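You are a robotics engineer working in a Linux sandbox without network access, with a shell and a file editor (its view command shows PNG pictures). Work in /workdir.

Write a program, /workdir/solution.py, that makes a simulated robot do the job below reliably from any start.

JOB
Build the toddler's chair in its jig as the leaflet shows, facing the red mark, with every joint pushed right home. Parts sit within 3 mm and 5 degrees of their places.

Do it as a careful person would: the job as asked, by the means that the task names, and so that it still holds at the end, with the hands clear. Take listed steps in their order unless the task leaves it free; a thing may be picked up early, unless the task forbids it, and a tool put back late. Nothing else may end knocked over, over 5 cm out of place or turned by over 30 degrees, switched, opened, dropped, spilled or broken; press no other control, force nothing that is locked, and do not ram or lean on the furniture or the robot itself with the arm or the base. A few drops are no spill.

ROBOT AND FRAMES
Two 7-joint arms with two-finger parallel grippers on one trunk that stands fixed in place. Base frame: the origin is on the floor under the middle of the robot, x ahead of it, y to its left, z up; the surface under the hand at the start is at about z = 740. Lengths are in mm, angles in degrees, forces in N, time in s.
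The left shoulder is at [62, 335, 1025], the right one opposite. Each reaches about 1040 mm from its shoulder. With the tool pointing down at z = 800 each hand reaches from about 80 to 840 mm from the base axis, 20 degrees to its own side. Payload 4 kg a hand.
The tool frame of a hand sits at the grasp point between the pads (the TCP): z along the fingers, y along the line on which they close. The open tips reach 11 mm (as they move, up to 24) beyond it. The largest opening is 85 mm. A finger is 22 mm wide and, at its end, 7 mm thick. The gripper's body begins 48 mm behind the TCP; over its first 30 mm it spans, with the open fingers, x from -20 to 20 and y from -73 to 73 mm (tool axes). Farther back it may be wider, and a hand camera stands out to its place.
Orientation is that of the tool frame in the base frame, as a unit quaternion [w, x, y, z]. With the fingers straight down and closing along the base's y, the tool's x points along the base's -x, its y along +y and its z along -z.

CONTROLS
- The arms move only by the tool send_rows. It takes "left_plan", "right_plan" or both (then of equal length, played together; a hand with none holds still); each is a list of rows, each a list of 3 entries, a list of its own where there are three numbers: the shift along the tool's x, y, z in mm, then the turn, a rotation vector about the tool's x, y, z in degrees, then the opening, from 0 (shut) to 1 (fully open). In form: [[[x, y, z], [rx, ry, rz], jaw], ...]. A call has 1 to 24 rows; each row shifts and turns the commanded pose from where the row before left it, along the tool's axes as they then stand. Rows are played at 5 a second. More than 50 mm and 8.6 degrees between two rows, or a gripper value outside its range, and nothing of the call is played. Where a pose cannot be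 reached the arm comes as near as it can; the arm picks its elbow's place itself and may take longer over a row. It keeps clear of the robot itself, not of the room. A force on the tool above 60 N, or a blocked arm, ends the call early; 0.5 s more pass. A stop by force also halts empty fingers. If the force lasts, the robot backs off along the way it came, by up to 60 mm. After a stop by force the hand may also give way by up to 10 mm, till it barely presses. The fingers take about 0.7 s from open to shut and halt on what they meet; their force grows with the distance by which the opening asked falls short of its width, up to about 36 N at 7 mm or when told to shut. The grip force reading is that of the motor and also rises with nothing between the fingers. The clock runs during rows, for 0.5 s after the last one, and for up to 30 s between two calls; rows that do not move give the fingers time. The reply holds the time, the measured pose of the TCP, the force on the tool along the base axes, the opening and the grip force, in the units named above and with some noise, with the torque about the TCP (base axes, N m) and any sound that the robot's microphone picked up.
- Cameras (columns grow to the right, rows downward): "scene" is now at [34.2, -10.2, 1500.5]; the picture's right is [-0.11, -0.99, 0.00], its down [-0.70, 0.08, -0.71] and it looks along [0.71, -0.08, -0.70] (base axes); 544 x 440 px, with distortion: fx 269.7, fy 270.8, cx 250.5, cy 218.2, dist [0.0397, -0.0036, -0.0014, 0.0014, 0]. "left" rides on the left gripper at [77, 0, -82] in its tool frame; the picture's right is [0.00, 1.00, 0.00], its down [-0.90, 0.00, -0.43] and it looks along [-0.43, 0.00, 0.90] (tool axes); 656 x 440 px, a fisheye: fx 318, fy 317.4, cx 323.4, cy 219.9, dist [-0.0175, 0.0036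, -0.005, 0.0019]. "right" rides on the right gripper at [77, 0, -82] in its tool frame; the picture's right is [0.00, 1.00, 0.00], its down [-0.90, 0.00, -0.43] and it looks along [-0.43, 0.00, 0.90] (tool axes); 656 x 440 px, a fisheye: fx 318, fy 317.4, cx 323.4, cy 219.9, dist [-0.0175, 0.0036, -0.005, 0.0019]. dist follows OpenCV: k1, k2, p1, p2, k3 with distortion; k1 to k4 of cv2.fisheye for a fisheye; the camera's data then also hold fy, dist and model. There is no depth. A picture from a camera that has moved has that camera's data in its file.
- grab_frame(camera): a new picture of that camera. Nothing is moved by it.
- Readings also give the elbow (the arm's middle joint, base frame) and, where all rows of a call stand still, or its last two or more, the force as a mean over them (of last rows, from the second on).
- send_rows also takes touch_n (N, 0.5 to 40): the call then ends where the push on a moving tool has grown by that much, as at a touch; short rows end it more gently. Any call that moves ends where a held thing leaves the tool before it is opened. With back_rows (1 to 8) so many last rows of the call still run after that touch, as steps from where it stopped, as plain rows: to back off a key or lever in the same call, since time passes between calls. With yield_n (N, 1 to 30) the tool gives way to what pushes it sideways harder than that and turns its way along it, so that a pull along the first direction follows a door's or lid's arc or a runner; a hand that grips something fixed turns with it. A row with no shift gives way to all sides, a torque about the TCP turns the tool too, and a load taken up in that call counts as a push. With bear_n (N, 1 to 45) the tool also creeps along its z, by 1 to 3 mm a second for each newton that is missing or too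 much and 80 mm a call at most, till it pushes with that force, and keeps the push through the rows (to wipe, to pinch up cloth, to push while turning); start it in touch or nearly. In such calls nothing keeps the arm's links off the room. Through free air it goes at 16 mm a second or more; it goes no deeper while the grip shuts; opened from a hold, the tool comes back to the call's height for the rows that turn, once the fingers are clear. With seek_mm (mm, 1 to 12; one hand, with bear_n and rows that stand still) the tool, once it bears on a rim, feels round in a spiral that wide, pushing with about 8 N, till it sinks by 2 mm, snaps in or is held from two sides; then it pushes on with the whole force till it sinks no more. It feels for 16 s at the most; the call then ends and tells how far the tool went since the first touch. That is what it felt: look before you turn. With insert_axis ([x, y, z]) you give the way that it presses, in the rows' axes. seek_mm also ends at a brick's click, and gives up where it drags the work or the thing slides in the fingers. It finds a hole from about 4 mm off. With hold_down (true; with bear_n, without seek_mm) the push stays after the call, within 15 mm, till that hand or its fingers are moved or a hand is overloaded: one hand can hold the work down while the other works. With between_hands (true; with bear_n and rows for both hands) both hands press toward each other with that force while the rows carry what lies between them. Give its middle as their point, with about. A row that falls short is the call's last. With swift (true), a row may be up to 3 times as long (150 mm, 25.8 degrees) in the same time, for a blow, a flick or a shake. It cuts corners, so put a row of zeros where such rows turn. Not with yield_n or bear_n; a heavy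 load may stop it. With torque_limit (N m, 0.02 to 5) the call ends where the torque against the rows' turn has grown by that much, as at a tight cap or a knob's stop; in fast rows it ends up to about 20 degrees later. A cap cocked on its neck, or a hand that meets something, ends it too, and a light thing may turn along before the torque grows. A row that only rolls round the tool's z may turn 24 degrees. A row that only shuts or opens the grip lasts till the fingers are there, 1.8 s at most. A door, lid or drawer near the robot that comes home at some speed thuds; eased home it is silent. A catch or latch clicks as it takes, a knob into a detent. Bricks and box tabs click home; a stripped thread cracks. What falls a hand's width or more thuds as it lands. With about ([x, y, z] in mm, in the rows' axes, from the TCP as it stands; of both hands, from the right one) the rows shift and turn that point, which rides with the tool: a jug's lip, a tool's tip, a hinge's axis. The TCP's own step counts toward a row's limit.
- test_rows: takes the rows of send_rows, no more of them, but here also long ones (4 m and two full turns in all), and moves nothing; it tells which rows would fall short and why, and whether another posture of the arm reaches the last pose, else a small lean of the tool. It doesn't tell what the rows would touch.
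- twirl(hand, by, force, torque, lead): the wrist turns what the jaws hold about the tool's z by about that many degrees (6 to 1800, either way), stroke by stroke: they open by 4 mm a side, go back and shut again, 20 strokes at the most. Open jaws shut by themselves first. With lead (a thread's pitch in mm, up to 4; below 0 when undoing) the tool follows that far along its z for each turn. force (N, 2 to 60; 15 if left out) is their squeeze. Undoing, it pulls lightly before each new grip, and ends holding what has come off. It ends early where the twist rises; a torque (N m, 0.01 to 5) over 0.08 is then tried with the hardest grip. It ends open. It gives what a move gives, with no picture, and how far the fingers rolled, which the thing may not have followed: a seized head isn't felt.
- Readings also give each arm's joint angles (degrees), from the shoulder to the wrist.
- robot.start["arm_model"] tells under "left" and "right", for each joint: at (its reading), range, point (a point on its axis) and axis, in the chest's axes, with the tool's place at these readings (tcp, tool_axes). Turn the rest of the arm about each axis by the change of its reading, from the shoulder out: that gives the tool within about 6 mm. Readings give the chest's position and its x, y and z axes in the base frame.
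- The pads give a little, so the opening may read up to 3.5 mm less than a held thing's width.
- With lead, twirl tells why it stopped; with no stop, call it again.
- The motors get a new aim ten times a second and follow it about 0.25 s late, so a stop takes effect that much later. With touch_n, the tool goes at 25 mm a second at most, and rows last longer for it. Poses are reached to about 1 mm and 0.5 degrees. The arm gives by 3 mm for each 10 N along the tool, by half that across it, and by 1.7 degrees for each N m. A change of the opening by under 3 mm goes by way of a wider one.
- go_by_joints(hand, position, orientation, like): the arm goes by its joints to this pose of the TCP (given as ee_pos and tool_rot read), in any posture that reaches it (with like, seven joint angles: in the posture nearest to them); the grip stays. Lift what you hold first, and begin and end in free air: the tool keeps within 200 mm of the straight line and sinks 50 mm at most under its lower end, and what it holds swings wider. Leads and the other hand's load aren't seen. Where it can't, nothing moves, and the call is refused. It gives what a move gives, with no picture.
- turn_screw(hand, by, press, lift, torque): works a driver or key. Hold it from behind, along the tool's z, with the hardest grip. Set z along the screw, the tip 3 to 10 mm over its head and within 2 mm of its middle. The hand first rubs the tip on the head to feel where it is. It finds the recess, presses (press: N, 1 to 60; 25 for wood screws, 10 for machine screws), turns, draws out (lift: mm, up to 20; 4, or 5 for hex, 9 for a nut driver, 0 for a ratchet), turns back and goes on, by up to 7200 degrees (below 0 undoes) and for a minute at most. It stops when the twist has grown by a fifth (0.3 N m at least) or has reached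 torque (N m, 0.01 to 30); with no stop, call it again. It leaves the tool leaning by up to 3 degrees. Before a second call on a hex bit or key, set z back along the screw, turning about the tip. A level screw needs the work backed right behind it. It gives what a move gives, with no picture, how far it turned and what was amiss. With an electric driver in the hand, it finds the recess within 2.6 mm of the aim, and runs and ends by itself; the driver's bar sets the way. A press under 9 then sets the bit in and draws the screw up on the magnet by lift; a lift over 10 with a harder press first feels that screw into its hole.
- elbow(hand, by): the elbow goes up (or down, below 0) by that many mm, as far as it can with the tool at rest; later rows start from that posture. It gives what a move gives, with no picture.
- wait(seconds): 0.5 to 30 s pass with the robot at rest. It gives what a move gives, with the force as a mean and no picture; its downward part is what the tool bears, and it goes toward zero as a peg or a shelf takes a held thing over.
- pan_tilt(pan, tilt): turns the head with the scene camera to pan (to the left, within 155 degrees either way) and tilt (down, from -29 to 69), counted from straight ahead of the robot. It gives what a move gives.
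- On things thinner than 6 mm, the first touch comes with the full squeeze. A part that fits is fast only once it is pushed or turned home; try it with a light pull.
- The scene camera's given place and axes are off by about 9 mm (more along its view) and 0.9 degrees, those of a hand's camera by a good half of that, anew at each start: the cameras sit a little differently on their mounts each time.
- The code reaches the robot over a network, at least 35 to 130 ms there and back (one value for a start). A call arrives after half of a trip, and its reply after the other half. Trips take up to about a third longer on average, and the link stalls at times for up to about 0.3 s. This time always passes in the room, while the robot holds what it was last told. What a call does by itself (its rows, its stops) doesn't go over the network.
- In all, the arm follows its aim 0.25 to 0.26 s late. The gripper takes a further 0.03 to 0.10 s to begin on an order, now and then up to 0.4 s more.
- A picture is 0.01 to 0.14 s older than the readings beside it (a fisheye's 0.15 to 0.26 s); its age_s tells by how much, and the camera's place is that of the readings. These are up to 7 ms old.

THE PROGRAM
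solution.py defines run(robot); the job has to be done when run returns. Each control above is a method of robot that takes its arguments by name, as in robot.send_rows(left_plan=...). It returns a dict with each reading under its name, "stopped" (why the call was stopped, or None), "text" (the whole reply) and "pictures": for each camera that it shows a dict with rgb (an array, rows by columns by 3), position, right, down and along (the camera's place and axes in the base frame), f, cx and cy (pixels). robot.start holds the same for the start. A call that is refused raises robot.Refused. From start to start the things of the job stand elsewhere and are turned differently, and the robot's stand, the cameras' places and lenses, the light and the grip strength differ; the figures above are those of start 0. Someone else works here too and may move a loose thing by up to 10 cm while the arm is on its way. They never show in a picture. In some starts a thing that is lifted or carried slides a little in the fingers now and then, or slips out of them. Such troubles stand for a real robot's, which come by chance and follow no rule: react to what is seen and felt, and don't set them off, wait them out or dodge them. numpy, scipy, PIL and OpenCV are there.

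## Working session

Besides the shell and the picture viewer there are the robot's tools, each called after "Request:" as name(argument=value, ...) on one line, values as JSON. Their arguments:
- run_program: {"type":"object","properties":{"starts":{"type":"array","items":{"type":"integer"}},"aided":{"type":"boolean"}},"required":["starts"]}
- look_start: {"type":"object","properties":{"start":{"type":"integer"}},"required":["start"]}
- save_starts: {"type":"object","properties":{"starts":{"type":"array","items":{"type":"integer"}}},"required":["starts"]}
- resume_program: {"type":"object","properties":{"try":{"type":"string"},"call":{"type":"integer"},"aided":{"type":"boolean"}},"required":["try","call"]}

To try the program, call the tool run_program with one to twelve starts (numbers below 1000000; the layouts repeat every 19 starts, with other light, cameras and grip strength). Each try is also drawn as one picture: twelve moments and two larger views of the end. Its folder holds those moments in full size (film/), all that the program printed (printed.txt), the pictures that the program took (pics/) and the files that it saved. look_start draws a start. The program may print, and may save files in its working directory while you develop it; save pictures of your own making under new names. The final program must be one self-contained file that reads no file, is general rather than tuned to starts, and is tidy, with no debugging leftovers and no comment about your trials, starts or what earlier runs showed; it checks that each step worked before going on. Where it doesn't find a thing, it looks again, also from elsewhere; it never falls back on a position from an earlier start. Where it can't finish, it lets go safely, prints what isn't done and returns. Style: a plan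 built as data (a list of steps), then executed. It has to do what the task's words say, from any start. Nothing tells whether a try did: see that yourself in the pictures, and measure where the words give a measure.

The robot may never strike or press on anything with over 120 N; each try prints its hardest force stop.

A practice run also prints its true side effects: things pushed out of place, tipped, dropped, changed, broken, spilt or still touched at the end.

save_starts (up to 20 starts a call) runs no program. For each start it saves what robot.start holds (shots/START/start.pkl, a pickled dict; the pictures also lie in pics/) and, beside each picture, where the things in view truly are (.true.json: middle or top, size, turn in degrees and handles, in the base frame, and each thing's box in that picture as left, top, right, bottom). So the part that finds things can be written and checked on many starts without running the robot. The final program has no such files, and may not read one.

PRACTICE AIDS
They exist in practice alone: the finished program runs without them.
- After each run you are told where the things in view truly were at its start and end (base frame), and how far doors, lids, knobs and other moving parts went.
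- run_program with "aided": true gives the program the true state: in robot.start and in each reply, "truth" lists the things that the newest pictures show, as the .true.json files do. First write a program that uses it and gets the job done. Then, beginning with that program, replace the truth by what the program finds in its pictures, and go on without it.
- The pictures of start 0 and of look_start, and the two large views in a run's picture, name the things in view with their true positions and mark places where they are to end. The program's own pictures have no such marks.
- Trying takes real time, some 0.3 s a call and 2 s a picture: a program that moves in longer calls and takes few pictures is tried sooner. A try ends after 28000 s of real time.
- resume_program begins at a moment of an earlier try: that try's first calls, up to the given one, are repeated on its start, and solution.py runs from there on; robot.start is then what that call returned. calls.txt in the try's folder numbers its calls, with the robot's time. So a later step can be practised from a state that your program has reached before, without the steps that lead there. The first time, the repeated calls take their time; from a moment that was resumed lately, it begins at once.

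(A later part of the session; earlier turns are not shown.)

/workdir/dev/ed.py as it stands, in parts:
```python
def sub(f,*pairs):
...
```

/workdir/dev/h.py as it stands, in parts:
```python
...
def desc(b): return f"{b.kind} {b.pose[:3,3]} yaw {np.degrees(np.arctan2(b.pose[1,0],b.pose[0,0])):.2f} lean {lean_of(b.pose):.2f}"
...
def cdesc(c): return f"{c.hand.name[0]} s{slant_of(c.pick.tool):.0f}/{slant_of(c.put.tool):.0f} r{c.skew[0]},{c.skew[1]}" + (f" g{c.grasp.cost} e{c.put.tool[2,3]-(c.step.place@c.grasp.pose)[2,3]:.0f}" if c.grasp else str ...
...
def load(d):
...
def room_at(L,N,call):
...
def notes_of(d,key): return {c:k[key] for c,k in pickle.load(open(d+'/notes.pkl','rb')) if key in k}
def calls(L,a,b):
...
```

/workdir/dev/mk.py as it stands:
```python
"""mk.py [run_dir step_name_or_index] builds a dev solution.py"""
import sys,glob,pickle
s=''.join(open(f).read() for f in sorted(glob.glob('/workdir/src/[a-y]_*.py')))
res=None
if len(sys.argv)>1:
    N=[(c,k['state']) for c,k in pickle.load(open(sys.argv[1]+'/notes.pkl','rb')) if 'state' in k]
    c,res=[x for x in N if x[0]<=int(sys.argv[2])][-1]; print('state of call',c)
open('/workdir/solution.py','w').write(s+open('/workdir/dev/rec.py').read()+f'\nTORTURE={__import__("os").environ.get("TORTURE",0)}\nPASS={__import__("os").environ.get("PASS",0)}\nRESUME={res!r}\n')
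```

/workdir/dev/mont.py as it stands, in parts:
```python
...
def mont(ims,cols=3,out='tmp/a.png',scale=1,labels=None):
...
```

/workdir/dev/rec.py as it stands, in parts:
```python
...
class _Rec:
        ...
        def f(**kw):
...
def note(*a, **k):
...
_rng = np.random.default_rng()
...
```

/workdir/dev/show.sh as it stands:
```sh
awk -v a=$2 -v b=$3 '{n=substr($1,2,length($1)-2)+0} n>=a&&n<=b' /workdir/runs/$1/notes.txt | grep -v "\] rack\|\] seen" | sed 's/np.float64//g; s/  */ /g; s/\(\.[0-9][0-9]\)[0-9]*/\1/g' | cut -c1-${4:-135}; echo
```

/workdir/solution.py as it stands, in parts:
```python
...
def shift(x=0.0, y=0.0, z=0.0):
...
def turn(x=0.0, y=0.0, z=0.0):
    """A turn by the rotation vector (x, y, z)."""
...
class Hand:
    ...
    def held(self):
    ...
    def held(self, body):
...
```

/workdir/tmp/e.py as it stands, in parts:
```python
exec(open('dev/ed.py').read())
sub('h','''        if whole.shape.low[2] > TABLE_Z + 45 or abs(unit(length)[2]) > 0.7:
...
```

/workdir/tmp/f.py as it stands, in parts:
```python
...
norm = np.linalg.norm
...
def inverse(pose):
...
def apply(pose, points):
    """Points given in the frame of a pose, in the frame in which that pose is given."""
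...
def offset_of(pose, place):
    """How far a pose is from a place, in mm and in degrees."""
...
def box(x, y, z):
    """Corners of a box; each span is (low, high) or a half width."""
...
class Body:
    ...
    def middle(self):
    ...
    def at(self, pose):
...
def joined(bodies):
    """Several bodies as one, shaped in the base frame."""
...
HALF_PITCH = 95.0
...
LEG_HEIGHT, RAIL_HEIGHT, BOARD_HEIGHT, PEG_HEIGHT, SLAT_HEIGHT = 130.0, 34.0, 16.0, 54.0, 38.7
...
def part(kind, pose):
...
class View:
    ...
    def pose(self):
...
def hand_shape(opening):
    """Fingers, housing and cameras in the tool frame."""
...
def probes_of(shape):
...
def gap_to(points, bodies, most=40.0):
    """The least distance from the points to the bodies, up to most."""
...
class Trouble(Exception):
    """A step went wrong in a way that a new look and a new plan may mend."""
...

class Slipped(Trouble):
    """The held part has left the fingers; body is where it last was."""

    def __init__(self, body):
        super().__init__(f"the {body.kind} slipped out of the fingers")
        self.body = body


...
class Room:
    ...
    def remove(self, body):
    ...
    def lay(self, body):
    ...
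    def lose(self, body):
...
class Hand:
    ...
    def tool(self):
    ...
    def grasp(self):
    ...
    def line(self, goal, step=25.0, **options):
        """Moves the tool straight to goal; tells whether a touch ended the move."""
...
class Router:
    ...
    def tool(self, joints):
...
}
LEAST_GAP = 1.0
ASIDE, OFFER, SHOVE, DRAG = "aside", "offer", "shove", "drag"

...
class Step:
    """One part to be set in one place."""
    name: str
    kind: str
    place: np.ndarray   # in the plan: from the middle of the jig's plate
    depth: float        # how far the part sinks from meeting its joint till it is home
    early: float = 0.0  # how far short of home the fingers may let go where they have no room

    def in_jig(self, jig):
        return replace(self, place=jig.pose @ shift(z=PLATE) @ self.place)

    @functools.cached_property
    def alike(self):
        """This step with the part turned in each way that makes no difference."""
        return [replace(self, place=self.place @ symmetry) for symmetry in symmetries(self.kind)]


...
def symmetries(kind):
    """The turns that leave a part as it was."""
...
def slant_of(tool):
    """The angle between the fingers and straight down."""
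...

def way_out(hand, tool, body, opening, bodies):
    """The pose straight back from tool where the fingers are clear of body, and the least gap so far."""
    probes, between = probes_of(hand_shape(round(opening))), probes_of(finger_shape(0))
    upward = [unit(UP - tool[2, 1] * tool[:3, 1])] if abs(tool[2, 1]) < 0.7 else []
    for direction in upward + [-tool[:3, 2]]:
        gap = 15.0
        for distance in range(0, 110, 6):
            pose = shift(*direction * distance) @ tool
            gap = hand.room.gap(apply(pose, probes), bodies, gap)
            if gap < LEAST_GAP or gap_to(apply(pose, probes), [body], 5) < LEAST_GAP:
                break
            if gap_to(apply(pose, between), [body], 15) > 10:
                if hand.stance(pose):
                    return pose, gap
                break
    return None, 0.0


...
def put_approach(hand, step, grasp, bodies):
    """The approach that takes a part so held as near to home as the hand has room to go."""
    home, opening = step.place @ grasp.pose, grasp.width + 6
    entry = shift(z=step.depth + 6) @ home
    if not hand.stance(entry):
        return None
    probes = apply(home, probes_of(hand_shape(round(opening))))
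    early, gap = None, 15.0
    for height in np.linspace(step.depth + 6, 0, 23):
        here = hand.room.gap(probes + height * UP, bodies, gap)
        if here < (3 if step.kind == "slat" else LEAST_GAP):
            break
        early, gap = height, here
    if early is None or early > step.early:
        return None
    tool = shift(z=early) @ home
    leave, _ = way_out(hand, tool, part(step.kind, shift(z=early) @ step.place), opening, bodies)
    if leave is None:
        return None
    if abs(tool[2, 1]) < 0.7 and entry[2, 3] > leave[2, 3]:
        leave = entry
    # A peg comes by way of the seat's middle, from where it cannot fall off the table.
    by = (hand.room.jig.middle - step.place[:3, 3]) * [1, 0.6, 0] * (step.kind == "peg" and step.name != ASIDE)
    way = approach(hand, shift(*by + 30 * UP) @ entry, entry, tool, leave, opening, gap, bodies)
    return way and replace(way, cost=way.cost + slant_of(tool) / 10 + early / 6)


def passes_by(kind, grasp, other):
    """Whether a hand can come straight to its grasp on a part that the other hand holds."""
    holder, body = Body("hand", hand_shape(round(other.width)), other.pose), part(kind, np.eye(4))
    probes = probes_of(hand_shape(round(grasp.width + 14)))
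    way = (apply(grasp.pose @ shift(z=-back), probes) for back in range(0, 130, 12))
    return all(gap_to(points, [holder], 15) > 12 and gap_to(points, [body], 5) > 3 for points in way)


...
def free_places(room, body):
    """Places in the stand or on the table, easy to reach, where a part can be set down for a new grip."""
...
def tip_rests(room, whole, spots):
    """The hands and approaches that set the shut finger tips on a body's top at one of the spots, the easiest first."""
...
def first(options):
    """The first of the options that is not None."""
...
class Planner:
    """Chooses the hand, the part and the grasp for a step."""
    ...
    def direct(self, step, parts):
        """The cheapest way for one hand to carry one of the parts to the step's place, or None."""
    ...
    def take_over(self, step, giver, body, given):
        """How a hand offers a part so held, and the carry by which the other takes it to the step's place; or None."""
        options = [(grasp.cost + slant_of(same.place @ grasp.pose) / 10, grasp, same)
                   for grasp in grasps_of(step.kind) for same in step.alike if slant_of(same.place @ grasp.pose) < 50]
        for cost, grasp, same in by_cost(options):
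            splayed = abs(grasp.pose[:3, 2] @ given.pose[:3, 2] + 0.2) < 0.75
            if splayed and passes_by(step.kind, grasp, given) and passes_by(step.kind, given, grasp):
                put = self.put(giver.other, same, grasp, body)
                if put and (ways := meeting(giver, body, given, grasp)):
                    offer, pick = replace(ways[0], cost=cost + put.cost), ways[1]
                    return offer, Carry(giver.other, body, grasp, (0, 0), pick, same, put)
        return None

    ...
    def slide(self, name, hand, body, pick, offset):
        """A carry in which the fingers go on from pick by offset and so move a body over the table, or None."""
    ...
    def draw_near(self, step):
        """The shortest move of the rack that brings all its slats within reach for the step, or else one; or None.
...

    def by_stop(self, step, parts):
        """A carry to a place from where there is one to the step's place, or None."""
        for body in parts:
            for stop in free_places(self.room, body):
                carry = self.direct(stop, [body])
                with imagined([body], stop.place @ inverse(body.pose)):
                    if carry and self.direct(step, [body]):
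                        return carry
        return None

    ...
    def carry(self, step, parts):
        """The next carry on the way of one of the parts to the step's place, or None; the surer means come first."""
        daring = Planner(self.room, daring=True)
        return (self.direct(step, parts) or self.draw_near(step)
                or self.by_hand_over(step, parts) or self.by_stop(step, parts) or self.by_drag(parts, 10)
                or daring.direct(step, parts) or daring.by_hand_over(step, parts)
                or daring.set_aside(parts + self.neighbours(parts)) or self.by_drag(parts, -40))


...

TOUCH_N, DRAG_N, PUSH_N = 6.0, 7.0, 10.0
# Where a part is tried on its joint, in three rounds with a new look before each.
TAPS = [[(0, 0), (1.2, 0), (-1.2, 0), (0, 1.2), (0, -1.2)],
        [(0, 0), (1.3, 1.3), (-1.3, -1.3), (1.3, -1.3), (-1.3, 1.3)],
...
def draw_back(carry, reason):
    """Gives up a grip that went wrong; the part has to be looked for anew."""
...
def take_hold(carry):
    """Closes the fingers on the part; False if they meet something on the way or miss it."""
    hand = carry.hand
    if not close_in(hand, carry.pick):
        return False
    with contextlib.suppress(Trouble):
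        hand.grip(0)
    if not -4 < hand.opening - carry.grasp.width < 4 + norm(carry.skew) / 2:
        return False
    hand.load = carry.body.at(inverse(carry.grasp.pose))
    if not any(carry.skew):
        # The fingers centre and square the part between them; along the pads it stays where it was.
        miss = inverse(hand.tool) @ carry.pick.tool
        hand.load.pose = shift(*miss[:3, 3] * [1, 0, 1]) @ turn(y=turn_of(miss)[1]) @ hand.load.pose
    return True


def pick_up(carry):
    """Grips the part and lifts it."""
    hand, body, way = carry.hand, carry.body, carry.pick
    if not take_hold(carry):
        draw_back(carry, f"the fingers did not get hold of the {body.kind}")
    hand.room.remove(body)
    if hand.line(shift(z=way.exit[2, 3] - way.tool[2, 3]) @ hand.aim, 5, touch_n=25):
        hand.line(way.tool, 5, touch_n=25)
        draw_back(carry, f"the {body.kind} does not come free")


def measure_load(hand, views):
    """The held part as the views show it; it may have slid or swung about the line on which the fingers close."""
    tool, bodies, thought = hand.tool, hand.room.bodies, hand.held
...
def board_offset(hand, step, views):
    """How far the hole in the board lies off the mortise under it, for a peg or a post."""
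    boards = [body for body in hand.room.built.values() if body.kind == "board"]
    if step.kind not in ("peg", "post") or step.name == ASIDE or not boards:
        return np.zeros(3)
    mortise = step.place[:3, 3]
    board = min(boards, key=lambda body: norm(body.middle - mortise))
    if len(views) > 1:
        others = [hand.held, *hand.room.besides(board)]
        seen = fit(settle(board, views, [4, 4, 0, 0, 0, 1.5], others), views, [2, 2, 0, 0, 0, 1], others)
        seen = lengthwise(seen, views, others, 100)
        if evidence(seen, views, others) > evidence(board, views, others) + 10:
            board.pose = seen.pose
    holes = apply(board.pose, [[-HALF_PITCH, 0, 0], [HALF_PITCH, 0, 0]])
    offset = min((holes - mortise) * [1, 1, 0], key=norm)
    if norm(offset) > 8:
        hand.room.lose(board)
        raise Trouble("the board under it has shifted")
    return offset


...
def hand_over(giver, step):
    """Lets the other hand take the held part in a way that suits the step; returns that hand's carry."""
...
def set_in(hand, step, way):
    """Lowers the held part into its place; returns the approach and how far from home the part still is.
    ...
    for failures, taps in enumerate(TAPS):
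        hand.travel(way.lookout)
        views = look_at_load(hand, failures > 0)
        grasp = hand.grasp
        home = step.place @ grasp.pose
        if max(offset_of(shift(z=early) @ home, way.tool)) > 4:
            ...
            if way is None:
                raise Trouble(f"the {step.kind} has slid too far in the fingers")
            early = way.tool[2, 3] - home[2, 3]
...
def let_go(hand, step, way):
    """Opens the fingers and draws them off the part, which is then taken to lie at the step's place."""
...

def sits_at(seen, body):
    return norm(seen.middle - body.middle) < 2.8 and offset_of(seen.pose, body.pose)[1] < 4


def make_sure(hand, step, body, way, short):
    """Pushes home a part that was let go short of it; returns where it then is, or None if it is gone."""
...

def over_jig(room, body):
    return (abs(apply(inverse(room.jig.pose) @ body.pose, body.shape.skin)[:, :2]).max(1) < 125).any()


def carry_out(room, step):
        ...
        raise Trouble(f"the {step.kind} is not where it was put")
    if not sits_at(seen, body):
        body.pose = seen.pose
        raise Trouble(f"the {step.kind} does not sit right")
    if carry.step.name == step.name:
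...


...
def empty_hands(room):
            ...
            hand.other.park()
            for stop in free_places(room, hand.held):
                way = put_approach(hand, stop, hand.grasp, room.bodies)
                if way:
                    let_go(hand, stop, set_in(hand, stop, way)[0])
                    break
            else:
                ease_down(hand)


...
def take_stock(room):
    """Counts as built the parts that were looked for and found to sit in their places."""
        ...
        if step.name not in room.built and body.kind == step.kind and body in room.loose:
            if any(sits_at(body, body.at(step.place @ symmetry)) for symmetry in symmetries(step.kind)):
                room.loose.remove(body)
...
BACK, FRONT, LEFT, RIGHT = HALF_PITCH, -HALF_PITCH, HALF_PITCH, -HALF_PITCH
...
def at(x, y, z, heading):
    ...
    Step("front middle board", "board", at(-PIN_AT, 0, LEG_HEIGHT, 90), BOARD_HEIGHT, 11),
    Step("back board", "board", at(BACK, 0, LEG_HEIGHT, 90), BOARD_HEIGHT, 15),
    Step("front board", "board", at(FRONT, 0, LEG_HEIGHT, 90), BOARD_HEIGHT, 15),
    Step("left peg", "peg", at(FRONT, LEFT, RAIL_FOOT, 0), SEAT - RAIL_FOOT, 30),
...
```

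Request:
run_program(starts=[60,61,70,71,64,65], aided=true)

```text
start 60: the program ran to its end; ended at 1159 s after 549 calls; force stops 0; side effects: none; picture: runs/036_start60/film.png
truly, at the start (base frame, mm): slotted leg middle [454.0, -16.0, 805.0], turned -77.0 degrees; slotted leg middle [493.0, -186.0, 805.0], turned -53.0 degrees; slotted leg middle [739.0, -332.0, 805.0], turned 33.0 degrees; slotted leg middle [474.0, -286.0, 805.0], turned 132.0 degrees; plain rail middle [585.0, -267.0, 757.0], turned -109.0 degrees; plain rail middle [487.0, -414.0, 757.0], turned -83.0 degrees; pinned rail middle [669.0, -269.0, 765.0], turned 101.0 degrees; pinned rail middle [692.0, -531.0, 765.0], turned -1.0 degrees; seat board middle [479.0, 312.0, 748.0], turned -89.0 degrees; seat board middle [575.0, 316.0, 748.0], turned -94.0 degrees; seat board middle [679.0, 365.0, 748.0], turned 101.0 degrees; seat board middle [785.0, 374.0, 748.0], turned 91.0 degrees; square peg middle [595.0, -430.0, 793.0], turned -90.0 degrees; square peg middle [650.0, -430.0, 793.0], turned -90.0 degrees; grooved post middle [725.0, -430.0, 844.0], turned -90.0 degrees; grooved post middle [790.0, -430.0, 844.0], turned 90.0 degrees
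truly, at the end (base frame, mm): slotted leg middle [535.0, 100.0, 823.0], turned -90.0 degrees; slotted leg middle [725.0, -90.0, 823.0], turned 90.0 degrees; slotted leg middle [535.0, -90.0, 823.0], turned 0.0 degrees; plain rail middle [535.0, 5.0, 871.0], turned -90.0 degrees; pinned rail middle [630.0, 100.0, 879.0], turned 180.0 degrees; pinned rail middle [631.0, -90.0, 879.0], turned 0.0 degrees; seat board middle [720.0, 5.0, 896.0], turned -89.0 degrees; seat board middle [599.0, 5.0, 896.0], turned -90.0 degrees; seat board middle [662.0, 5.0, 896.0], turned 90.0 degrees; seat board middle [536.0, 5.0, 896.0], turned 90.0 degrees; square peg middle [536.0, 100.0, 881.0], turned 0.0 degrees; square peg middle [535.0, -90.0, 881.0], turned 0.0 degrees; grooved post middle [855.0, 98.0, 789.0], turned -90.0 degrees; grooved post middle [790.0, -430.0, 844.0], turned 90.0 degrees; ladder slat middle [822.0, -229.0, 767.0], turned -80.0 degrees; ladder slat middle [865.0, -221.0, 767.0], turned -80.0 degrees
[130] TROUBLE front right leg: the leg slipped out of the fingers 
[154] TROUBLE front right leg: the parts do not lie as they were last seen 
[290] TROUBLE rear middle board: the board slipped out of the fingers 
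[479] TROUBLE left post: the post has slid too far in the fingers 
[500] TROUBLE back board: no hand can bring a board to its place 
[512] TROUBLE back board: no hand can bring a board to its place 
[524] TROUBLE back board: no hand can bring a board to its place 
[536] TROUBLE back board: no hand can bring a board to its place 
[548] TROUBLE back board: no hand can bring a board to its place 
Not done: back board, left post, right post, lowest slat, middle slat, highest slat, top rail, putting the rack back, looking the chair over.

start 61: the program ran to its end; ended at 1236 s after 609 calls; force stops 0; side effects: none; picture: runs/036_start61/film.png
truly, at the start (base frame, mm): slotted leg middle [472.0, -213.0, 805.0], turned -150.0 degrees; slotted leg middle [442.0, -323.0, 805.0], turned -137.0 degrees; slotted leg middle [658.0, -539.0, 805.0], turned -168.0 degrees; slotted leg middle [454.0, -491.0, 805.0], turned 134.0 degrees; plain rail middle [376.0, -263.0, 757.0], turned 80.0 degrees; plain rail middle [563.0, -292.0, 757.0], turned 98.0 degrees; pinned rail middle [735.0, 12.0, 765.0], turned 111.0 degrees; pinned rail middle [654.0, -278.0, 765.0], turned -95.0 degrees; seat board middle [384.0, 297.0, 748.0], turned -91.0 degrees; seat board middle [467.0, 308.0, 748.0], turned -90.0 degrees; seat board middle [580.0, 351.0, 748.0], turned 85.0 degrees; seat board middle [676.0, 336.0, 748.0], turned -92.0 degrees; square peg middle [539.0, -451.0, 793.0], turned -87.0 degrees; square peg middle [594.0, -448.0, 793.0], turned -87.0 degrees; grooved post middle [669.0, -444.0, 844.0], turned -87.0 degrees; grooved post middle [734.0, -441.0, 844.0], turned 93.0 degrees
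truly, at the end (base frame, mm): slotted leg middle [625.0, -90.0, 823.0], turned 90.0 degrees; slotted leg middle [435.0, 100.0, 823.0], turned -90.0 degrees; slotted leg middle [435.0, -90.0, 823.0], turned 0.0 degrees; slotted leg middle [625.0, 100.0, 823.0], turned 180.0 degrees; plain rail middle [436.0, 5.0, 871.0], turned 90.0 degrees; pinned rail middle [530.0, -90.0, 879.0], turned 180.0 degrees; pinned rail middle [530.0, 100.0, 879.0], turned 0.0 degrees; seat board middle [436.0, 5.0, 896.0], turned -90.0 degrees; seat board middle [625.0, 6.0, 896.0], turned -90.0 degrees; seat board middle [562.0, 5.0, 896.0], turned 90.0 degrees; seat board middle [499.0, 5.0, 896.0], turned -90.0 degrees; square peg middle [436.0, 100.0, 881.0], turned 0.0 degrees; square peg middle [435.0, -90.0, 881.0], turned -1.0 degrees; grooved post middle [625.0, 100.0, 956.0], turned -90.0 degrees; grooved post middle [625.0, -90.0, 956.0], turned 90.0 degrees; ladder slat middle [625.0, 5.0, 941.0], turned -90.0 degrees
The chair is built.

start 70: the program ran to its end; ended at 1354 s after 671 calls; force stops 0; side effects: none; picture: runs/036_start70/film.png
truly, at the start (base frame, mm): slotted leg middle [422.0, -116.0, 805.0], turned 88.0 degrees; slotted leg middle [404.0, -30.0, 805.0], turned 10.0 degrees; slotted leg middle [749.0, -421.0, 805.0], turned 16.0 degrees; slotted leg middle [443.0, -332.0, 805.0], turned 89.0 degrees; plain rail middle [471.0, -191.0, 757.0], turned -91.0 degrees; plain rail middle [559.0, -121.0, 757.0], turned 87.0 degrees; pinned rail middle [609.0, -167.0, 765.0], turned -95.0 degrees; pinned rail middle [673.0, -167.0, 765.0], turned -76.0 degrees; seat board middle [441.0, 441.0, 748.0], turned -89.0 degrees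; seat board middle [522.0, 435.0, 748.0], turned -88.0 degrees; seat board middle [629.0, 449.0, 748.0], turned -83.0 degrees; seat board middle [723.0, 405.0, 748.0], turned -89.0 degrees; square peg middle [600.0, -346.0, 793.0], turned -89.0 degrees; square peg middle [655.0, -344.0, 793.0], turned -89.0 degrees; grooved post middle [730.0, -342.0, 844.0], turned -89.0 degrees; grooved post middle [795.0, -340.0, 844.0], turned 91.0 degrees
truly, at the end (base frame, mm): slotted leg middle [675.0, 10.0, 823.0], turned 90.0 degrees; slotted leg middle [675.0, 200.0, 823.0], turned 180.0 degrees; slotted leg middle [485.0, 10.0, 823.0], turned 0.0 degrees; slotted leg middle [485.0, 200.0, 823.0], turned -90.0 degrees; plain rail middle [485.0, 105.0, 871.0], turned 90.0 degrees; pinned rail middle [580.0, 200.0, 879.0], turned -180.0 degrees; pinned rail middle [580.0, 10.0, 879.0], turned 0.0 degrees; seat board middle [485.0, 105.0, 896.0], turned -90.0 degrees; seat board middle [675.0, 105.0, 896.0], turned -90.0 degrees; seat board middle [548.0, 105.0, 896.0], turned -90.0 degrees; seat board middle [611.0, 105.0, 896.0], turned -90.0 degrees; square peg middle [485.0, 200.0, 881.0], turned -90.0 degrees; square peg middle [486.0, 10.0, 881.0], turned 0.0 degrees; grooved post middle [675.0, 200.0, 956.0], turned -90.0 degrees; grooved post middle [675.0, 10.0, 956.0], turned 90.0 degrees; ladder slat middle [675.0, 106.0, 941.0], turned -90.0 degrees
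[157] TROUBLE back rail: the plain rail slipped out of the fingers 
[309] TROUBLE front middle board: the board slipped out of the fingers 
The chair is built.

start 71: the program ran to its end; ended at 1348 s after 655 calls; force stops 0; side effects: none; picture: runs/036_start71/film.png
truly, at the start (base frame, mm): slotted leg middle [508.0, -199.0, 805.0], turned 96.0 degrees; slotted leg middle [605.0, -539.0, 805.0], turned -156.0 degrees; slotted leg middle [518.0, -536.0, 805.0], turned -94.0 degrees; slotted leg middle [503.0, -334.0, 805.0], turned 138.0 degrees; plain rail middle [573.0, -278.0, 757.0], turned -84.0 degrees; plain rail middle [655.0, -233.0, 757.0], turned -89.0 degrees; pinned rail middle [837.0, -66.0, 765.0], turned -85.0 degrees; pinned rail middle [711.0, -275.0, 765.0], turned -77.0 degrees; seat board middle [501.0, 379.0, 748.0], turned -91.0 degrees; seat board middle [593.0, 354.0, 748.0], turned -87.0 degrees; seat board middle [686.0, 305.0, 748.0], turned -97.0 degrees; seat board middle [782.0, 315.0, 748.0], turned -89.0 degrees; square peg middle [552.0, -424.0, 793.0], turned -86.0 degrees; square peg middle [607.0, -420.0, 793.0], turned -86.0 degrees; grooved post middle [681.0, -415.0, 844.0], turned -86.0 degrees; grooved post middle [746.0, -410.0, 844.0], turned 94.0 degrees
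truly, at the end (base frame, mm): slotted leg middle [725.0, 100.0, 823.0], turned 180.0 degrees; slotted leg middle [535.0, -90.0, 823.0], turned 0.0 degrees; slotted leg middle [535.0, 100.0, 823.0], turned -90.0 degrees; slotted leg middle [725.0, -90.0, 823.0], turned 90.0 degrees; plain rail middle [535.0, 5.0, 871.0], turned -90.0 degrees; pinned rail middle [630.0, -90.0, 879.0], turned -180.0 degrees; pinned rail middle [630.0, 100.0, 879.0], turned 0.0 degrees; seat board middle [725.0, 5.0, 896.0], turned -90.0 degrees; seat board middle [598.0, 5.0, 896.0], turned -90.0 degrees; seat board middle [661.0, 5.0, 896.0], turned -90.0 degrees; seat board middle [535.0, 5.0, 896.0], turned -90.0 degrees; square peg middle [535.0, 100.0, 881.0], turned 0.0 degrees; square peg middle [535.0, -90.0, 881.0], turned 0.0 degrees; grooved post middle [725.0, 100.0, 956.0], turned -90.0 degrees; grooved post middle [725.0, -90.0, 956.0], turned 91.0 degrees; ladder slat middle [725.0, 6.0, 941.0], turned -90.0 degrees
[335] TROUBLE front board: the fingers did not get hold of the board 
The chair is built.

start 64: the program ran to its end; ended at 1232 s after 597 calls; force stops 0; side effects: none; picture: runs/036_start64/film.png
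truly, at the start (base frame, mm): slotted leg middle [398.0, -139.0, 805.0], turned -29.0 degrees; slotted leg middle [361.0, 27.0, 805.0], turned -44.0 degrees; slotted leg middle [401.0, -226.0, 805.0], turned 28.0 degrees; slotted leg middle [458.0, -432.0, 805.0], turned -56.0 degrees; plain rail middle [459.0, -173.0, 757.0], turned -87.0 degrees; plain rail middle [572.0, -178.0, 757.0], turned -94.0 degrees; pinned rail middle [615.0, -185.0, 765.0], turned 86.0 degrees; pinned rail middle [851.0, -88.0, 765.0], turned -88.0 degrees; seat board middle [390.0, 403.0, 748.0], turned -92.0 degrees; seat board middle [507.0, 469.0, 748.0], turned -89.0 degrees; seat board middle [585.0, 395.0, 748.0], turned -89.0 degrees; seat board middle [669.0, 384.0, 748.0], turned -90.0 degrees; square peg middle [495.0, -330.0, 793.0], turned -90.0 degrees; square peg middle [550.0, -330.0, 793.0], turned -90.0 degrees; grooved post middle [625.0, -330.0, 844.0], turned -90.0 degrees; grooved post middle [690.0, -330.0, 844.0], turned 90.0 degrees
truly, at the end (base frame, mm): slotted leg middle [625.0, 10.0, 823.0], turned 90.0 degrees; slotted leg middle [625.0, 200.0, 823.0], turned -180.0 degrees; slotted leg middle [435.0, 200.0, 823.0], turned -90.0 degrees; slotted leg middle [435.0, 10.0, 823.0], turned 0.0 degrees; plain rail middle [435.0, 105.0, 871.0], turned -90.0 degrees; pinned rail middle [530.0, 200.0, 879.0], turned 180.0 degrees; pinned rail middle [530.0, 10.0, 879.0], turned 0.0 degrees; seat board middle [498.0, 105.0, 896.0], turned -90.0 degrees; seat board middle [625.0, 105.0, 896.0], turned -90.0 degrees; seat board middle [435.0, 105.0, 896.0], turned -90.0 degrees; seat board middle [561.0, 105.0, 896.0], turned -90.0 degrees; square peg middle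 [435.0, 200.0, 881.0], turned 0.0 degrees; square peg middle [435.0, 10.0, 881.0], turned 0.0 degrees; grooved post middle [625.0, 200.0, 956.0], turned -90.0 degrees; grooved post middle [625.0, 10.0, 956.0], turned 90.0 degrees; ladder slat middle [625.0, 105.0, 1019.0], turned -90.0 degrees
The chair is built.

start 65: the program ran to its end; ended at 1137 s after 574 calls; force stops 0; side effects: none; picture: runs/036_start65/film.png
truly, at the start (base frame, mm): slotted leg middle [404.0, -158.0, 805.0], turned -49.0 degrees; slotted leg middle [392.0, -226.0, 805.0], turned 155.0 degrees; slotted leg middle [405.0, -412.0, 805.0], turned -121.0 degrees; slotted leg middle [415.0, -541.0, 805.0], turned -131.0 degrees; plain rail middle [533.0, -267.0, 757.0], turned 34.0 degrees; plain rail middle [729.0, -516.0, 757.0], turned 6.0 degrees; pinned rail middle [794.0, -64.0, 765.0], turned -32.0 degrees; pinned rail middle [854.0, -266.0, 765.0], turned -53.0 degrees; seat board middle [405.0, 342.0, 748.0], turned -89.0 degrees; seat board middle [493.0, 294.0, 748.0], turned -97.0 degrees; seat board middle [595.0, 335.0, 748.0], turned -91.0 degrees; seat board middle [673.0, 305.0, 748.0], turned -89.0 degrees; square peg middle [490.0, -426.0, 793.0], turned -84.0 degrees; square peg middle [545.0, -420.0, 793.0], turned -84.0 degrees; grooved post middle [620.0, -413.0, 844.0], turned -84.0 degrees; grooved post middle [684.0, -407.0, 844.0], turned 96.0 degrees
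truly, at the end (base frame, mm): slotted leg middle [625.0, -90.0, 823.0], turned 90.0 degrees; slotted leg middle [625.0, 100.0, 823.0], turned 180.0 degrees; slotted leg middle [435.0, 100.0, 823.0], turned -90.0 degrees; slotted leg middle [435.0, -90.0, 823.0], turned 0.0 degrees; plain rail middle [435.0, 5.0, 871.0], turned 90.0 degrees; pinned rail middle [530.0, 100.0, 879.0], turned 0.0 degrees; pinned rail middle [530.0, -90.0, 879.0], turned 0.0 degrees; seat board middle [499.0, 5.0, 896.0], turned -90.0 degrees; seat board middle [562.0, 5.0, 896.0], turned -90.0 degrees; seat board middle [435.0, 5.0, 896.0], turned -90.0 degrees; seat board middle [625.0, 5.0, 896.0], turned -90.0 degrees; square peg middle [435.0, 101.0, 881.0], turned 0.0 degrees; square peg middle [435.0, -90.0, 881.0], turned 0.0 degrees; grooved post middle [625.0, 100.0, 956.0], turned -90.0 degrees; grooved post middle [625.0, -90.0, 956.0], turned 90.0 degrees; ladder slat middle [625.0, 5.0, 1019.0], turned -90.0 degrees
The chair is built.
```

```bash
cd /workdir; export OMP_NUM_THREADS=1; sh dev/show.sh 036_start60 440 515 170; python - <<'E'
exec(open('dev/h.py').read())
L,V,N=load('runs/036_start60'); calls(L,446,490); ks=[k for k in V if 450<=k<=500]; mont([V[k].rgb for k in ks],4,labels=ks,scale=0.6)
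E
```

```text
[444] held 11.9 [ 0. -0.5 0.4 -0.6 0.1 -0. ] [0.76, 0.76, 0.74, 0.74] true [ 0.2 0. -0.2] tilt 0
[445] aside [ 2.6 -0.5 0. ]
[451] in True [ 0.1 -0.4 12.7 -0.1 0.1 -0.1] 12.7 (0, 0)
[456] pushed 0 [1.1 0.1 0.1]
[457] == left post [ 725.2 -430. 844.5] r s37/37 r0,0 g0 e0
[464] DOUBT post 0 1
[475] held 10.0 [ 0.8 0. -31.6 -0. -0.4 -0. ] [0.19, 0.57, 0.43, 0.26] true [12.6 -2.1 -8.7] tilt 8
[479] held 10.0 [ 27.3 -1.6 -38. -1. -8.5 2.1] [0.12, 0.27, 0.46, 0.3, 0.66] true [ 0.1 -0.7 -1. ] tilt 8
[479] TROUBLE left post: the post has slid too far in the fingers 
[482] == search post [740. 99.4 958.9]
[500] FOUND post [854.9 99.3 788.5] [ 114.8 -0.1 -170.3] lean 63 [0.66, 645.63] true [ 0.1 -1.3 0.5] tilt 63
[500] NOT THERE board [725.3 5.3 895.6] [0.18, 1160.07]
[500] FOUND board [719.5 5.4 895. ] [-5.7 0.2 -0.6] lean 0 [0.64, 1044.55] true [ 0.5 -0.4 1. ] tilt 0
[500] TROUBLE back board: no hand can bring a board to its place 
[500] == search board [719.5 5.4 895. ]
[512] FOUND board [719.4 5.8 895.1] [-0.2 0.4 0.1] lean 0 [0.64, 1112.29] true [ 0.6 -0.8 0.9] tilt 0
[512] TROUBLE back board: no hand can bring a board to its place 
[512] == search board [719.4 5.8 895.1]

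446 send_ro r 906 [537. -92. 957.] F [0.2, -0.1, -0.2] T [-0.01, 0.01, -0.02] op 11.9  
447 send_ro r 907 [535. -93. 957.] F [0.6, 0.2, -0.6] T [0.02, -0.02, -0.01] op 11.9  
448 send_ro r 909 [535. -93. 947.] F [0.3, -0.7, -0.4] T [-0.03, -0.04, -0.02] op 11.9  
449 send_ro r 910 [535. -92. 946.] F [0.2, -0.8, 0.1] T [0.02, 0.03, 0.01] op 11.9  
450 send_ro r 911 [535. -92. 931.] F [-0.7, 0.1, 0.1] T [-0.06, -0.01, 0.02] op 11.9  
451 send_ro r 912 [535. -93. 930.] F [-0.4, 0.4, -1.0] T [-0.04, -0.02, -0.02] op 11.9  
452 send_ro r 913 [535. -92. 930.] F [-0.2, 0.2, 0.2] T [0.02, 0.0, -0.02] op 18.2  
453 send_ro r 914 [536. -93. 974.] F [-0.6, 0.2, 0.3] T [-0.04, 0.01, 0.0] op 18.2  
454 send_ro r 916 [536. -93. 974.] F [0.5, -0.8, 0.4] T [-0.03, 0.03, -0.01] op 0.4  
455 go_by_j r 917 [535. -90. 958.] F [-0.1, -0.4, -1.1] T [0.02, -0.01, -0.01] op 0.4  
456 send_ro r 919 [536. -90. 932.] F [0.3, -0.7, 0.7] T [-0.01, 0.03, 0.01] op 0.4 stopped in row 11 (right hand): the force on the tool changed by as mu 
457 send_ro r 920 [536. -90. 958.] F [-0.1, 0.9, -0.4] T [0.02, -0.01, 0.01] op 0.4  
458 go_by_j r 929 [ 714. -430. 1020.] F [0.9, -0.2, 0.8] T [0.0, 0.02, -0.03] op 0.4  
459 send_ro r 930 [ 714. -430. 1019.] F [-0.1, -0.8, -0.4] T [-0.01, 0.02, -0.02] op 84.7  
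460 wait r 932 [ 714. -430. 1019.] F [-0.3, -0.1, 0.0] T [-0.01, 0.0, 0.01] op 84.7  
462 go_by_j r 940 [ 666. -488. 1050.] F [0.1, -0.1, 0.5] T [0.0, 0.02, 0.02] op 84.7  
463 wait r 941 [ 666. -488. 1050.] F [-1.3, -0.3, -0.2] T [0.0, 0.01, -0.02] op 84.7  
465 send_ro r 943 [ 665. -488. 1050.] F [-0.6, -0.2, 1.3] T [0.05, 0.0, -0.05] op 41.8  
466 go_by_j r 951 [ 713. -430. 1020.] F [-0.1, 0.8, 0.2] T [-0.02, 0.04, 0.02] op 41.8  
467 go_by_j r 952 [ 713. -430.  979.] F [0.0, -0.1, 0.8] T [-0.01, 0.01, 0.02] op 41.8  
468 send_ro r 956 [ 712. -431.  913.] F [-0.3, 0.5, -0.5] T [0.0, -0.01, -0.01] op 41.8  
469 send_ro r 957 [ 712. -432.  913.] F [-0.4, 0.0, 0.5] T [0.06, 0.01, -0.02] op 28.0  
470 send_ro r 960 [ 712. -432.  971.] F [-0.7, 0.1, -0.5] T [0.02, 0.0, 0.01] op 10.0  
471 go_by_j r 962 [ 712. -434. 1112.] F [0.7, -0.1, -0.7] T [-0.02, 0.0, 0.0] op 10.0  
472 go_by_j r 964 [ 774. -171. 1104.] F [0.3, 0.7, -0.8] T [0.02, 0.0, 0.03] op 10.0  
473 go_by_j r 967 [ 714.  100. 1107.] F [1.6, -0.2, -1.0] T [0.01, -0.06, 0.02] op 10.0  
474 wait r 968 [ 713.  100. 1107.] F [-0.1, 0.4, -0.1] T [-0.03, -0.01, 0.0] op 10.0  
476 go_by_j l 980 [ 696.  258. 1094.] F [-0.5, -0.1, 0.1] T [0.0, -0.01, -0.01] op 84.8  
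477 wait r 982 [ 713.  100. 1107.] F [-0.2, 0.4, -0.7] T [0.02, 0.01, 0.01] op 10.0  
479 go_by_j l 986 [ 286.  412. 1102.] F [0.9, 0.3, 0.5] T [0.04, 0.02, 0.03] op 84.8  
480 send_ro r 991 [ 714.   99. 1067.] F [0.4, 0.1, 1.5] T [0.04, -0.01, 0.02] op 10.0 stopped in row 5 (right hand): the force on the tool changed by as muc 
481 send_ro r 993 [ 714.   99. 1067.] F [0.2, -0.5, 0.5] T [-0.01, -0.02, 0.01] op 30.5  thud, thud
482 send_ro r 994 [ 711.   99. 1106.] F [1.4, 0.3, -0.3] T [0.01, 0.0, -0.02] op 30.5  
483 go_by_j r 998 [ 300. -330. 1102.] F [-0.1, -0.3, 0.6] T [0.0, 0.0, 0.02] op 30.5  
484 send_ro r 999 [ 300. -330. 1102.] F [-0.8, 0.2, 0.2] T [0.0, 0.01, 0.03] op 85.2  
485 go_by_j l 1012 [554. 100. 993.] F [-1.1, -0.4, 0.4] T [0.01, 0.03, 0.02] op 84.8  
486 wait r 1013 [ 300. -330. 1102.] F [0.2, 0.3, 0.2] T [0.0, 0.01, 0.0] op 85.2  
488 go_by_j l 1019 [ 706.  229. 1033.] F [1.0, -0.3, 0.3] T [0.01, 0.01, -0.02] op 84.8  
489 wait r 1020 [ 300. -330. 1102.] F [0.0, 0.7, 1.0] T [0.0, 0.0, -0.02] op 85.2  
```

View /workdir/tmp/a.png

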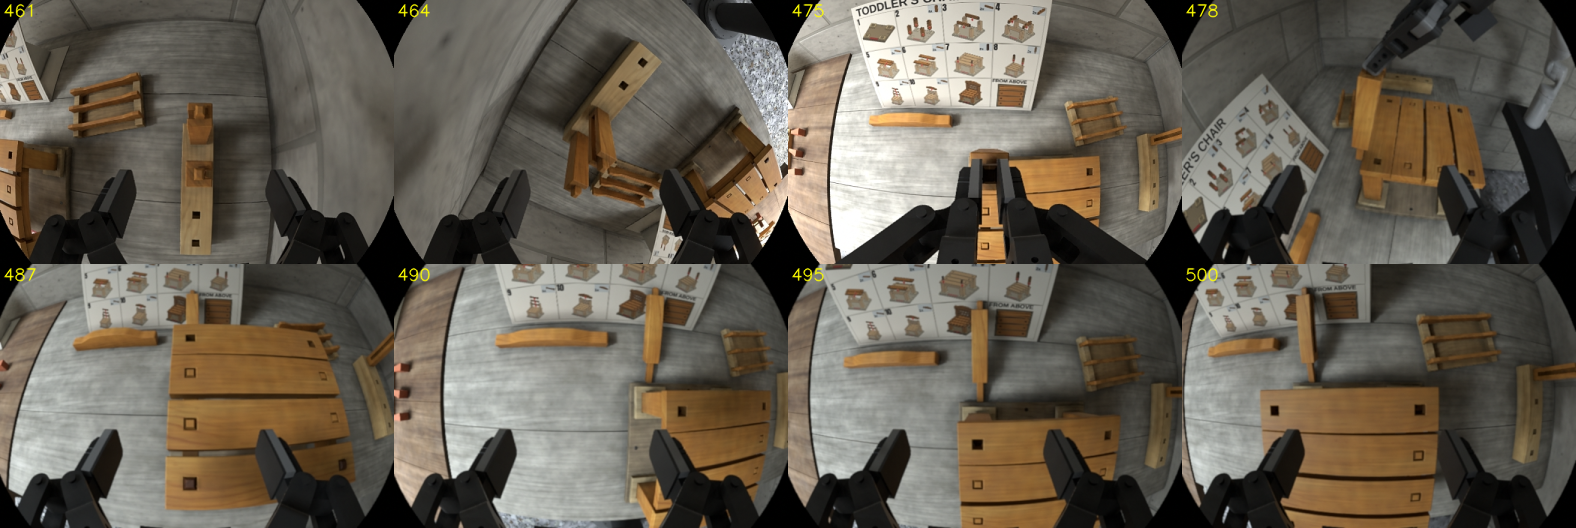

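```bash
cd /workdir; export OMP_NUM_THREADS=1; python - <<'E'
exec(open('dev/ed.py').read())
sub('f','''class Slipped(Trouble):''','''class Misheld(Trouble):
    """The held part has slid so far in the fingers that the hand cannot set it in."""


class Slipped(Trouble):''')
sub('h','''    early: float = 0.0  # how far short of home the fingers may let go where they have no room
''','''    early: float = 0.0  # how far short of home the fingers may let go where they have no room
    play: float = 0.0   # how far aside it may lie till a later part draws it into place
''','''    def by_stop(self, step, parts):''','''    def by_sliding(self, step, parts):
        """A drag right to the step's place of a part that lies beside it at the same height, or None."""
        for body in parts if step.play else []:
            offset = part(step.kind, step.place).middle - body.middle
            if abs(offset[2]) < 3 and norm(offset) > step.play / 2:
                spots = body.middle + np.outer([0, 30, -30], body.pose[:3, 0])
                return first(self.slide(DRAG, hand, body, pick, offset * [1, 1, 0])
                             for _, hand, pick in tip_rests(self.room, joined([body]), spots))
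        return None

    def by_stop(self, step, parts):''','''        return (self.direct(step, parts) or self.draw_near(step)
''','''        return (self.direct(step, parts) or self.draw_near(step) or self.by_sliding(step, parts)
''')
sub('k','''at(BACK, 0, LEG_HEIGHT, 90), BOARD_HEIGHT, 15)''','''at(BACK, 0, LEG_HEIGHT, 90), BOARD_HEIGHT, 15, BOARD_PLAY)''','''at(FRONT, 0, LEG_HEIGHT, 90), BOARD_HEIGHT, 15)''','''at(FRONT, 0, LEG_HEIGHT, 90), BOARD_HEIGHT, 15, BOARD_PLAY)''')
sub('j','''TOUCH_N, DRAG_N, PUSH_N = 6.0, 7.0, 10.0
''','''TOUCH_N, DRAG_N, PUSH_N = 6.0, 7.0, 10.0
BOARD_PLAY = 13.0  # how far a peg or a post can draw a board into place by its hole
''','''    if norm(offset) > 8:
        hand.room.lose(board)''','''    if norm(offset) > BOARD_PLAY + 1:
        hand.room.lose(board)''',
'''        draw_back(carry, f"the {body.kind} does not come free")
''','''        draw_back(carry, f"the {body.kind} does not come free")
    if hand.opening < carry.grasp.width - 5:
        hand.line(way.tool, 5, touch_n=TOUCH_N)
        draw_back(carry, f"the {body.kind} hangs by its very end")
''','''raise Trouble(f"the {step.kind} has slid too far''','''raise Misheld(f"the {step.kind} has slid too far''',
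'''def sits_at(seen, body):
    return norm(seen.middle - body.middle) < 2.8 and offset_of(seen.pose, body.pose)[1] < 4
''','''def sits_at(seen, body, play=0.0):
    """Whether a part is seen where the body is; with play, both its ends may lie that far aside."""
    ends = np.subtract(*(apply(one.pose, box(HALF_PITCH, 0, 0)) for one in (seen, body)))
    return (norm(seen.middle - body.middle) < 2.8 and offset_of(seen.pose, body.pose)[1] < 4
            or norm(ends, axis=1).max() < play and abs(ends[:, 2]).max() < 2.8)
''','''    hand = carry.hand
    way, short = set_in(hand, carry.step, carry.put)
    body = let_go(hand, carry.step, way)
    seen = make_sure(hand, carry.step, body, way, short)
''','''    try:
        way, short = set_in(carry.hand, carry.step, carry.put)
    except Misheld:
        if way_aside(carry.hand):
            raise
        carry = hand_over(carry.hand, step)
        way, short = set_in(carry.hand, carry.step, carry.put)
    body = let_go(carry.hand, carry.step, way)
    seen = make_sure(carry.hand, carry.step, body, way, short)
''','''    if not sits_at(seen, body):
        body.pose = seen.pose
        raise''','''    if not sits_at(seen, body, carry.step.play):
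        body.pose = seen.pose
        raise''','''            if any(sits_at(body, body.at(step.place @ symmetry)) for symmetry in symmetries(step.kind)):''',
'''            if any(sits_at(body, body.at(same.place), step.play) for same in step.alike):''',
'''def over_jig(room, body):''','''def way_aside(hand, fall=0.0):
    """A free place for the held part and the approach to it, or None; the part may be let go that much higher."""
    for stop in free_places(hand.room, hand.held):
        stop = replace(stop, depth=fall, early=fall) if fall > stop.depth == stop.early else stop
        if way := put_approach(hand, stop, hand.grasp, hand.room.bodies):
            return stop, way
    return None


def over_jig(room, body):''','''            for stop in free_places(room, hand.held):
                way = put_approach(hand, stop, hand.grasp, room.bodies)
                if way:
                    let_go(hand, stop, set_in(hand, stop, way)[0])
                    break
            else:
''','''            if found := way_aside(hand) or way_aside(hand, 55):
                stop, way = found
                let_go(hand, stop, set_in(hand, stop, way)[0])
            else:
''')
E
cat > dev/t55.py <<'E'
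exec(open('dev/h.py').read())
d='runs/036_start60'; L,V,N=load(d); room,steps=room_at(L,N,479); H=notes_of(d,'held')
b=min([b for b in room.loose if b.kind=='post'],key=lambda b:b.middle[0]); room.remove(b); hand=room.hands[0]; hand.held=part('post',H[479][2])
st=[s for s in steps if s.name=='left post'][0]
t=time.time(); print(way_aside(hand),time.time()-t); f=way_aside(hand,55); print(f and (desc(part('post',f[0].place)),f[1].tool[:3,3],slant_of(f[1].tool),f[1].tool[2,3]-(f[0].place@hand.grasp.pose)[2,3]))
p=Planner(room).take_over(st,hand,hand.held,hand.grasp); print(p and cdesc(p[1]),time.time()-t)
room,steps=room_at(L,N,500); s=[x for c,x in N if c==500][-1]; room.lay(part(*map(lambda x:x if isinstance(x,str) else np.array(x),s['lost'][0]))); take_stock(room); print(list(room.built)[-2:])
P=[b for b in room.loose if b.kind=='post']; p=max(P,key=lambda b:b.middle[1]); room.remove(min(P,key=lambda b:b.middle[1])); q=part('post',st.place); room.bodies.append(q); st=[s for s in steps if s.name=='right post'][0]
for i in range(5):
    t=time.time(); k=Planner(room).carry(st,[p]); print(k and (k.step.name,k.body.kind,cdesc(k)),time.time()-t)
    if not k or k.step.name in (st.name,OFFER): break
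    k.body.pose=k.step.place
E
python dev/t55.py
```

```text
None 1.2152655124664307
None
None 2.5464205741882324
['right peg', 'back board']
('drag', 'post', 'l s40/40 r0,0[  0. 100.   0.]') 2.268526315689087
('offer', 'post', 'l s19/47 r0,0 g3 e-40') 0.9315283298492432
```

```bash
cd /workdir; export OMP_NUM_THREADS=1; cat >> dev/t55.py <<'E'
room,steps=room_at(L,N,479); hand=room.hands[0]; hand.held=part('post',H[479][2])
print(inverse(hand.load.pose)[:3,3],[gap_to(apply(hand.tool,probes_of(hand_shape(o))),[hand.held],15) for o in (10,16,24,30,36)])
E
python dev/t55.py | tail -1
```

```text
[  1.08  -9.55 209.  ] [-2.2161734104156494, 0.7817621231079102, 1.4977569580078125, 1.9884796142578125, 3.222169876098633]
```

```bash
cd /workdir; export OMP_NUM_THREADS=1; python - <<'E'
exec(open('dev/ed.py').read())
sub('h','''LEAST_GAP = 1.0
''','''LEAST_GAP, TOUCHING = 1.0, -1.5
''','def way_out(hand, tool, body, opening, bodies):','def way_out(hand, tool, body, opening, bodies, least=LEAST_GAP):',
'[body], 5) < LEAST_GAP:','[body], 5) < least:','''@ step.place), opening, bodies)
''','''@ step.place), opening, bodies, TOUCHING)
''','def passes_by(kind, grasp, other):','def passes_by(kind, grasp, other, least=3.0):','gap_to(points, [body], 5) > 3 for','gap_to(points, [body], 5) > least for',
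'passes_by(step.kind, given, grasp):','passes_by(step.kind, given, grasp, TOUCHING):')
E
cat >> dev/t55.py <<'E'
print(bool(put_approach(hand,[s for s in steps if s.name=='left post'][0],hand.grasp,room.bodies)))
E
python dev/t55.py | cut -c1-200 | grep -v '^   '
```

```text
(Step(name='aside', kind='post', place=array([[   0.02,    1.  ,    0.  ,  725.21],
('post [ 725.21 -430.04  746.  ] yaw -89.10 lean 0.00', array([ 715.68, -431.28,  955.  ]), np.float64(29.063582008225552), np.float64(0.0))
None 0.3637397289276123
['right peg', 'back board']
('drag', 'post', 'l s40/40 r0,0[  0. 100.   0.]') 2.23388671875
('offer', 'post', 'l s19/47 r0,0 g3 e-40') 0.9397990703582764
[  1.08  -9.55 209.  ] [-2.2161734104156494, 0.7817621231079102, 1.4977569580078125, 1.9884796142578125, 3.222169876098633]
False
```

```bash
cd /workdir; export OMP_NUM_THREADS=1; cat >> dev/rec.py <<'E'
_let_go = let_go
def let_go(hand, step, way):
    if 'B' in HOOKS and step.play:
        out = np.sign(step.place[0, 3] - hand.room.jig.middle[0]); m = hand.held.middle
        by = np.array([out * _rng.uniform(-3, 8), _rng.choice([-1, 1]) * _rng.choice([5, 9, 11, 18, 35, 55]), 0]); yaw = _rng.uniform(-2, 2)
        note('misplaced by', by, yaw)
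        hand.line(shift(*m + by) @ turn(z=yaw) @ shift(*-m) @ hand.aim, 5)
    return _let_go(hand, step, way)
_shove_rack = Planner.shove_rack
Planner.shove_rack = lambda self, offset: None if 'R' in HOOKS else _shove_rack(self, offset)
E
sed -i "s/\\\\nRESUME=/\\\\nHOOKS={__import__(\"os\").environ.get(\"HOOKS\",\"\")!r}\\\\nRESUME=/" dev/mk.py; python dev/mk.py runs/036_start60 500; tail -4 solution.py | cut -c1-80
```

```text
state of call 500
TORTURE=0
PASS=0
HOOKS=''
RESUME={'bodies': [('jig', [[0.9999999264102403, -0.00038363982331693786, 1.5208
```

Request:
resume_program(try="036_start60", call=500, aided=true)

```text
start 60: the program ran to its end; ended at 3708 s after 846 calls; force stops 0; side effects: tc rack on the floor; tc slat1 on the floor; tc slat2 on the floor; picture: runs/037_start60/film.png
truly, at the start (base frame, mm): slotted leg middle [454.0, -16.0, 805.0], turned -77.0 degrees; slotted leg middle [493.0, -186.0, 805.0], turned -53.0 degrees; slotted leg middle [739.0, -332.0, 805.0], turned 33.0 degrees; slotted leg middle [474.0, -286.0, 805.0], turned 132.0 degrees; plain rail middle [585.0, -267.0, 757.0], turned -109.0 degrees; plain rail middle [487.0, -414.0, 757.0], turned -83.0 degrees; pinned rail middle [669.0, -269.0, 765.0], turned 101.0 degrees; pinned rail middle [692.0, -531.0, 765.0], turned -1.0 degrees; seat board middle [479.0, 312.0, 748.0], turned -89.0 degrees; seat board middle [575.0, 316.0, 748.0], turned -94.0 degrees; seat board middle [679.0, 365.0, 748.0], turned 101.0 degrees; seat board middle [785.0, 374.0, 748.0], turned 91.0 degrees; square peg middle [595.0, -430.0, 793.0], turned -90.0 degrees; square peg middle [650.0, -430.0, 793.0], turned -90.0 degrees; grooved post middle [725.0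, -430.0, 844.0], turned -90.0 degrees; grooved post middle [790.0, -430.0, 844.0], turned 90.0 degrees
truly, at the end (base frame, mm): slotted leg middle [725.0, 100.0, 823.0], turned -180.0 degrees; slotted leg middle [535.0, 100.0, 823.0], turned -90.0 degrees; slotted leg middle [725.0, -90.0, 823.0], turned 90.0 degrees; slotted leg middle [535.0, -90.0, 823.0], turned 0.0 degrees; plain rail middle [725.0, 5.0, 871.0], turned -90.0 degrees; plain rail middle [535.0, 5.0, 871.0], turned -90.0 degrees; pinned rail middle [630.0, 100.0, 879.0], turned 180.0 degrees; pinned rail middle [631.0, -90.0, 879.0], turned 0.0 degrees; seat board middle [725.0, 5.0, 896.0], turned -90.0 degrees; seat board middle [599.0, 5.0, 896.0], turned -90.0 degrees; seat board middle [662.0, 5.0, 896.0], turned 90.0 degrees; seat board middle [536.0, 5.0, 896.0], turned 90.0 degrees; square peg middle [535.0, -90.0, 881.0], turned 0.0 degrees; grooved post middle [725.0, -90.0, 956.0], turned 90.0 degrees; grooved post middle [725.0, 100.0, 956.0], turned 0.0 degrees; ladder slat middle [846.0, -20.0, 4.0], turned 149.0 degrees
[38] TROUBLE left post: the post slipped out of the fingers 
[388] TROUBLE lowest slat: the slat does not sit right 
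Not done: lowest slat, middle slat, highest slat, top rail, putting the rack back, looking the chair over.
```

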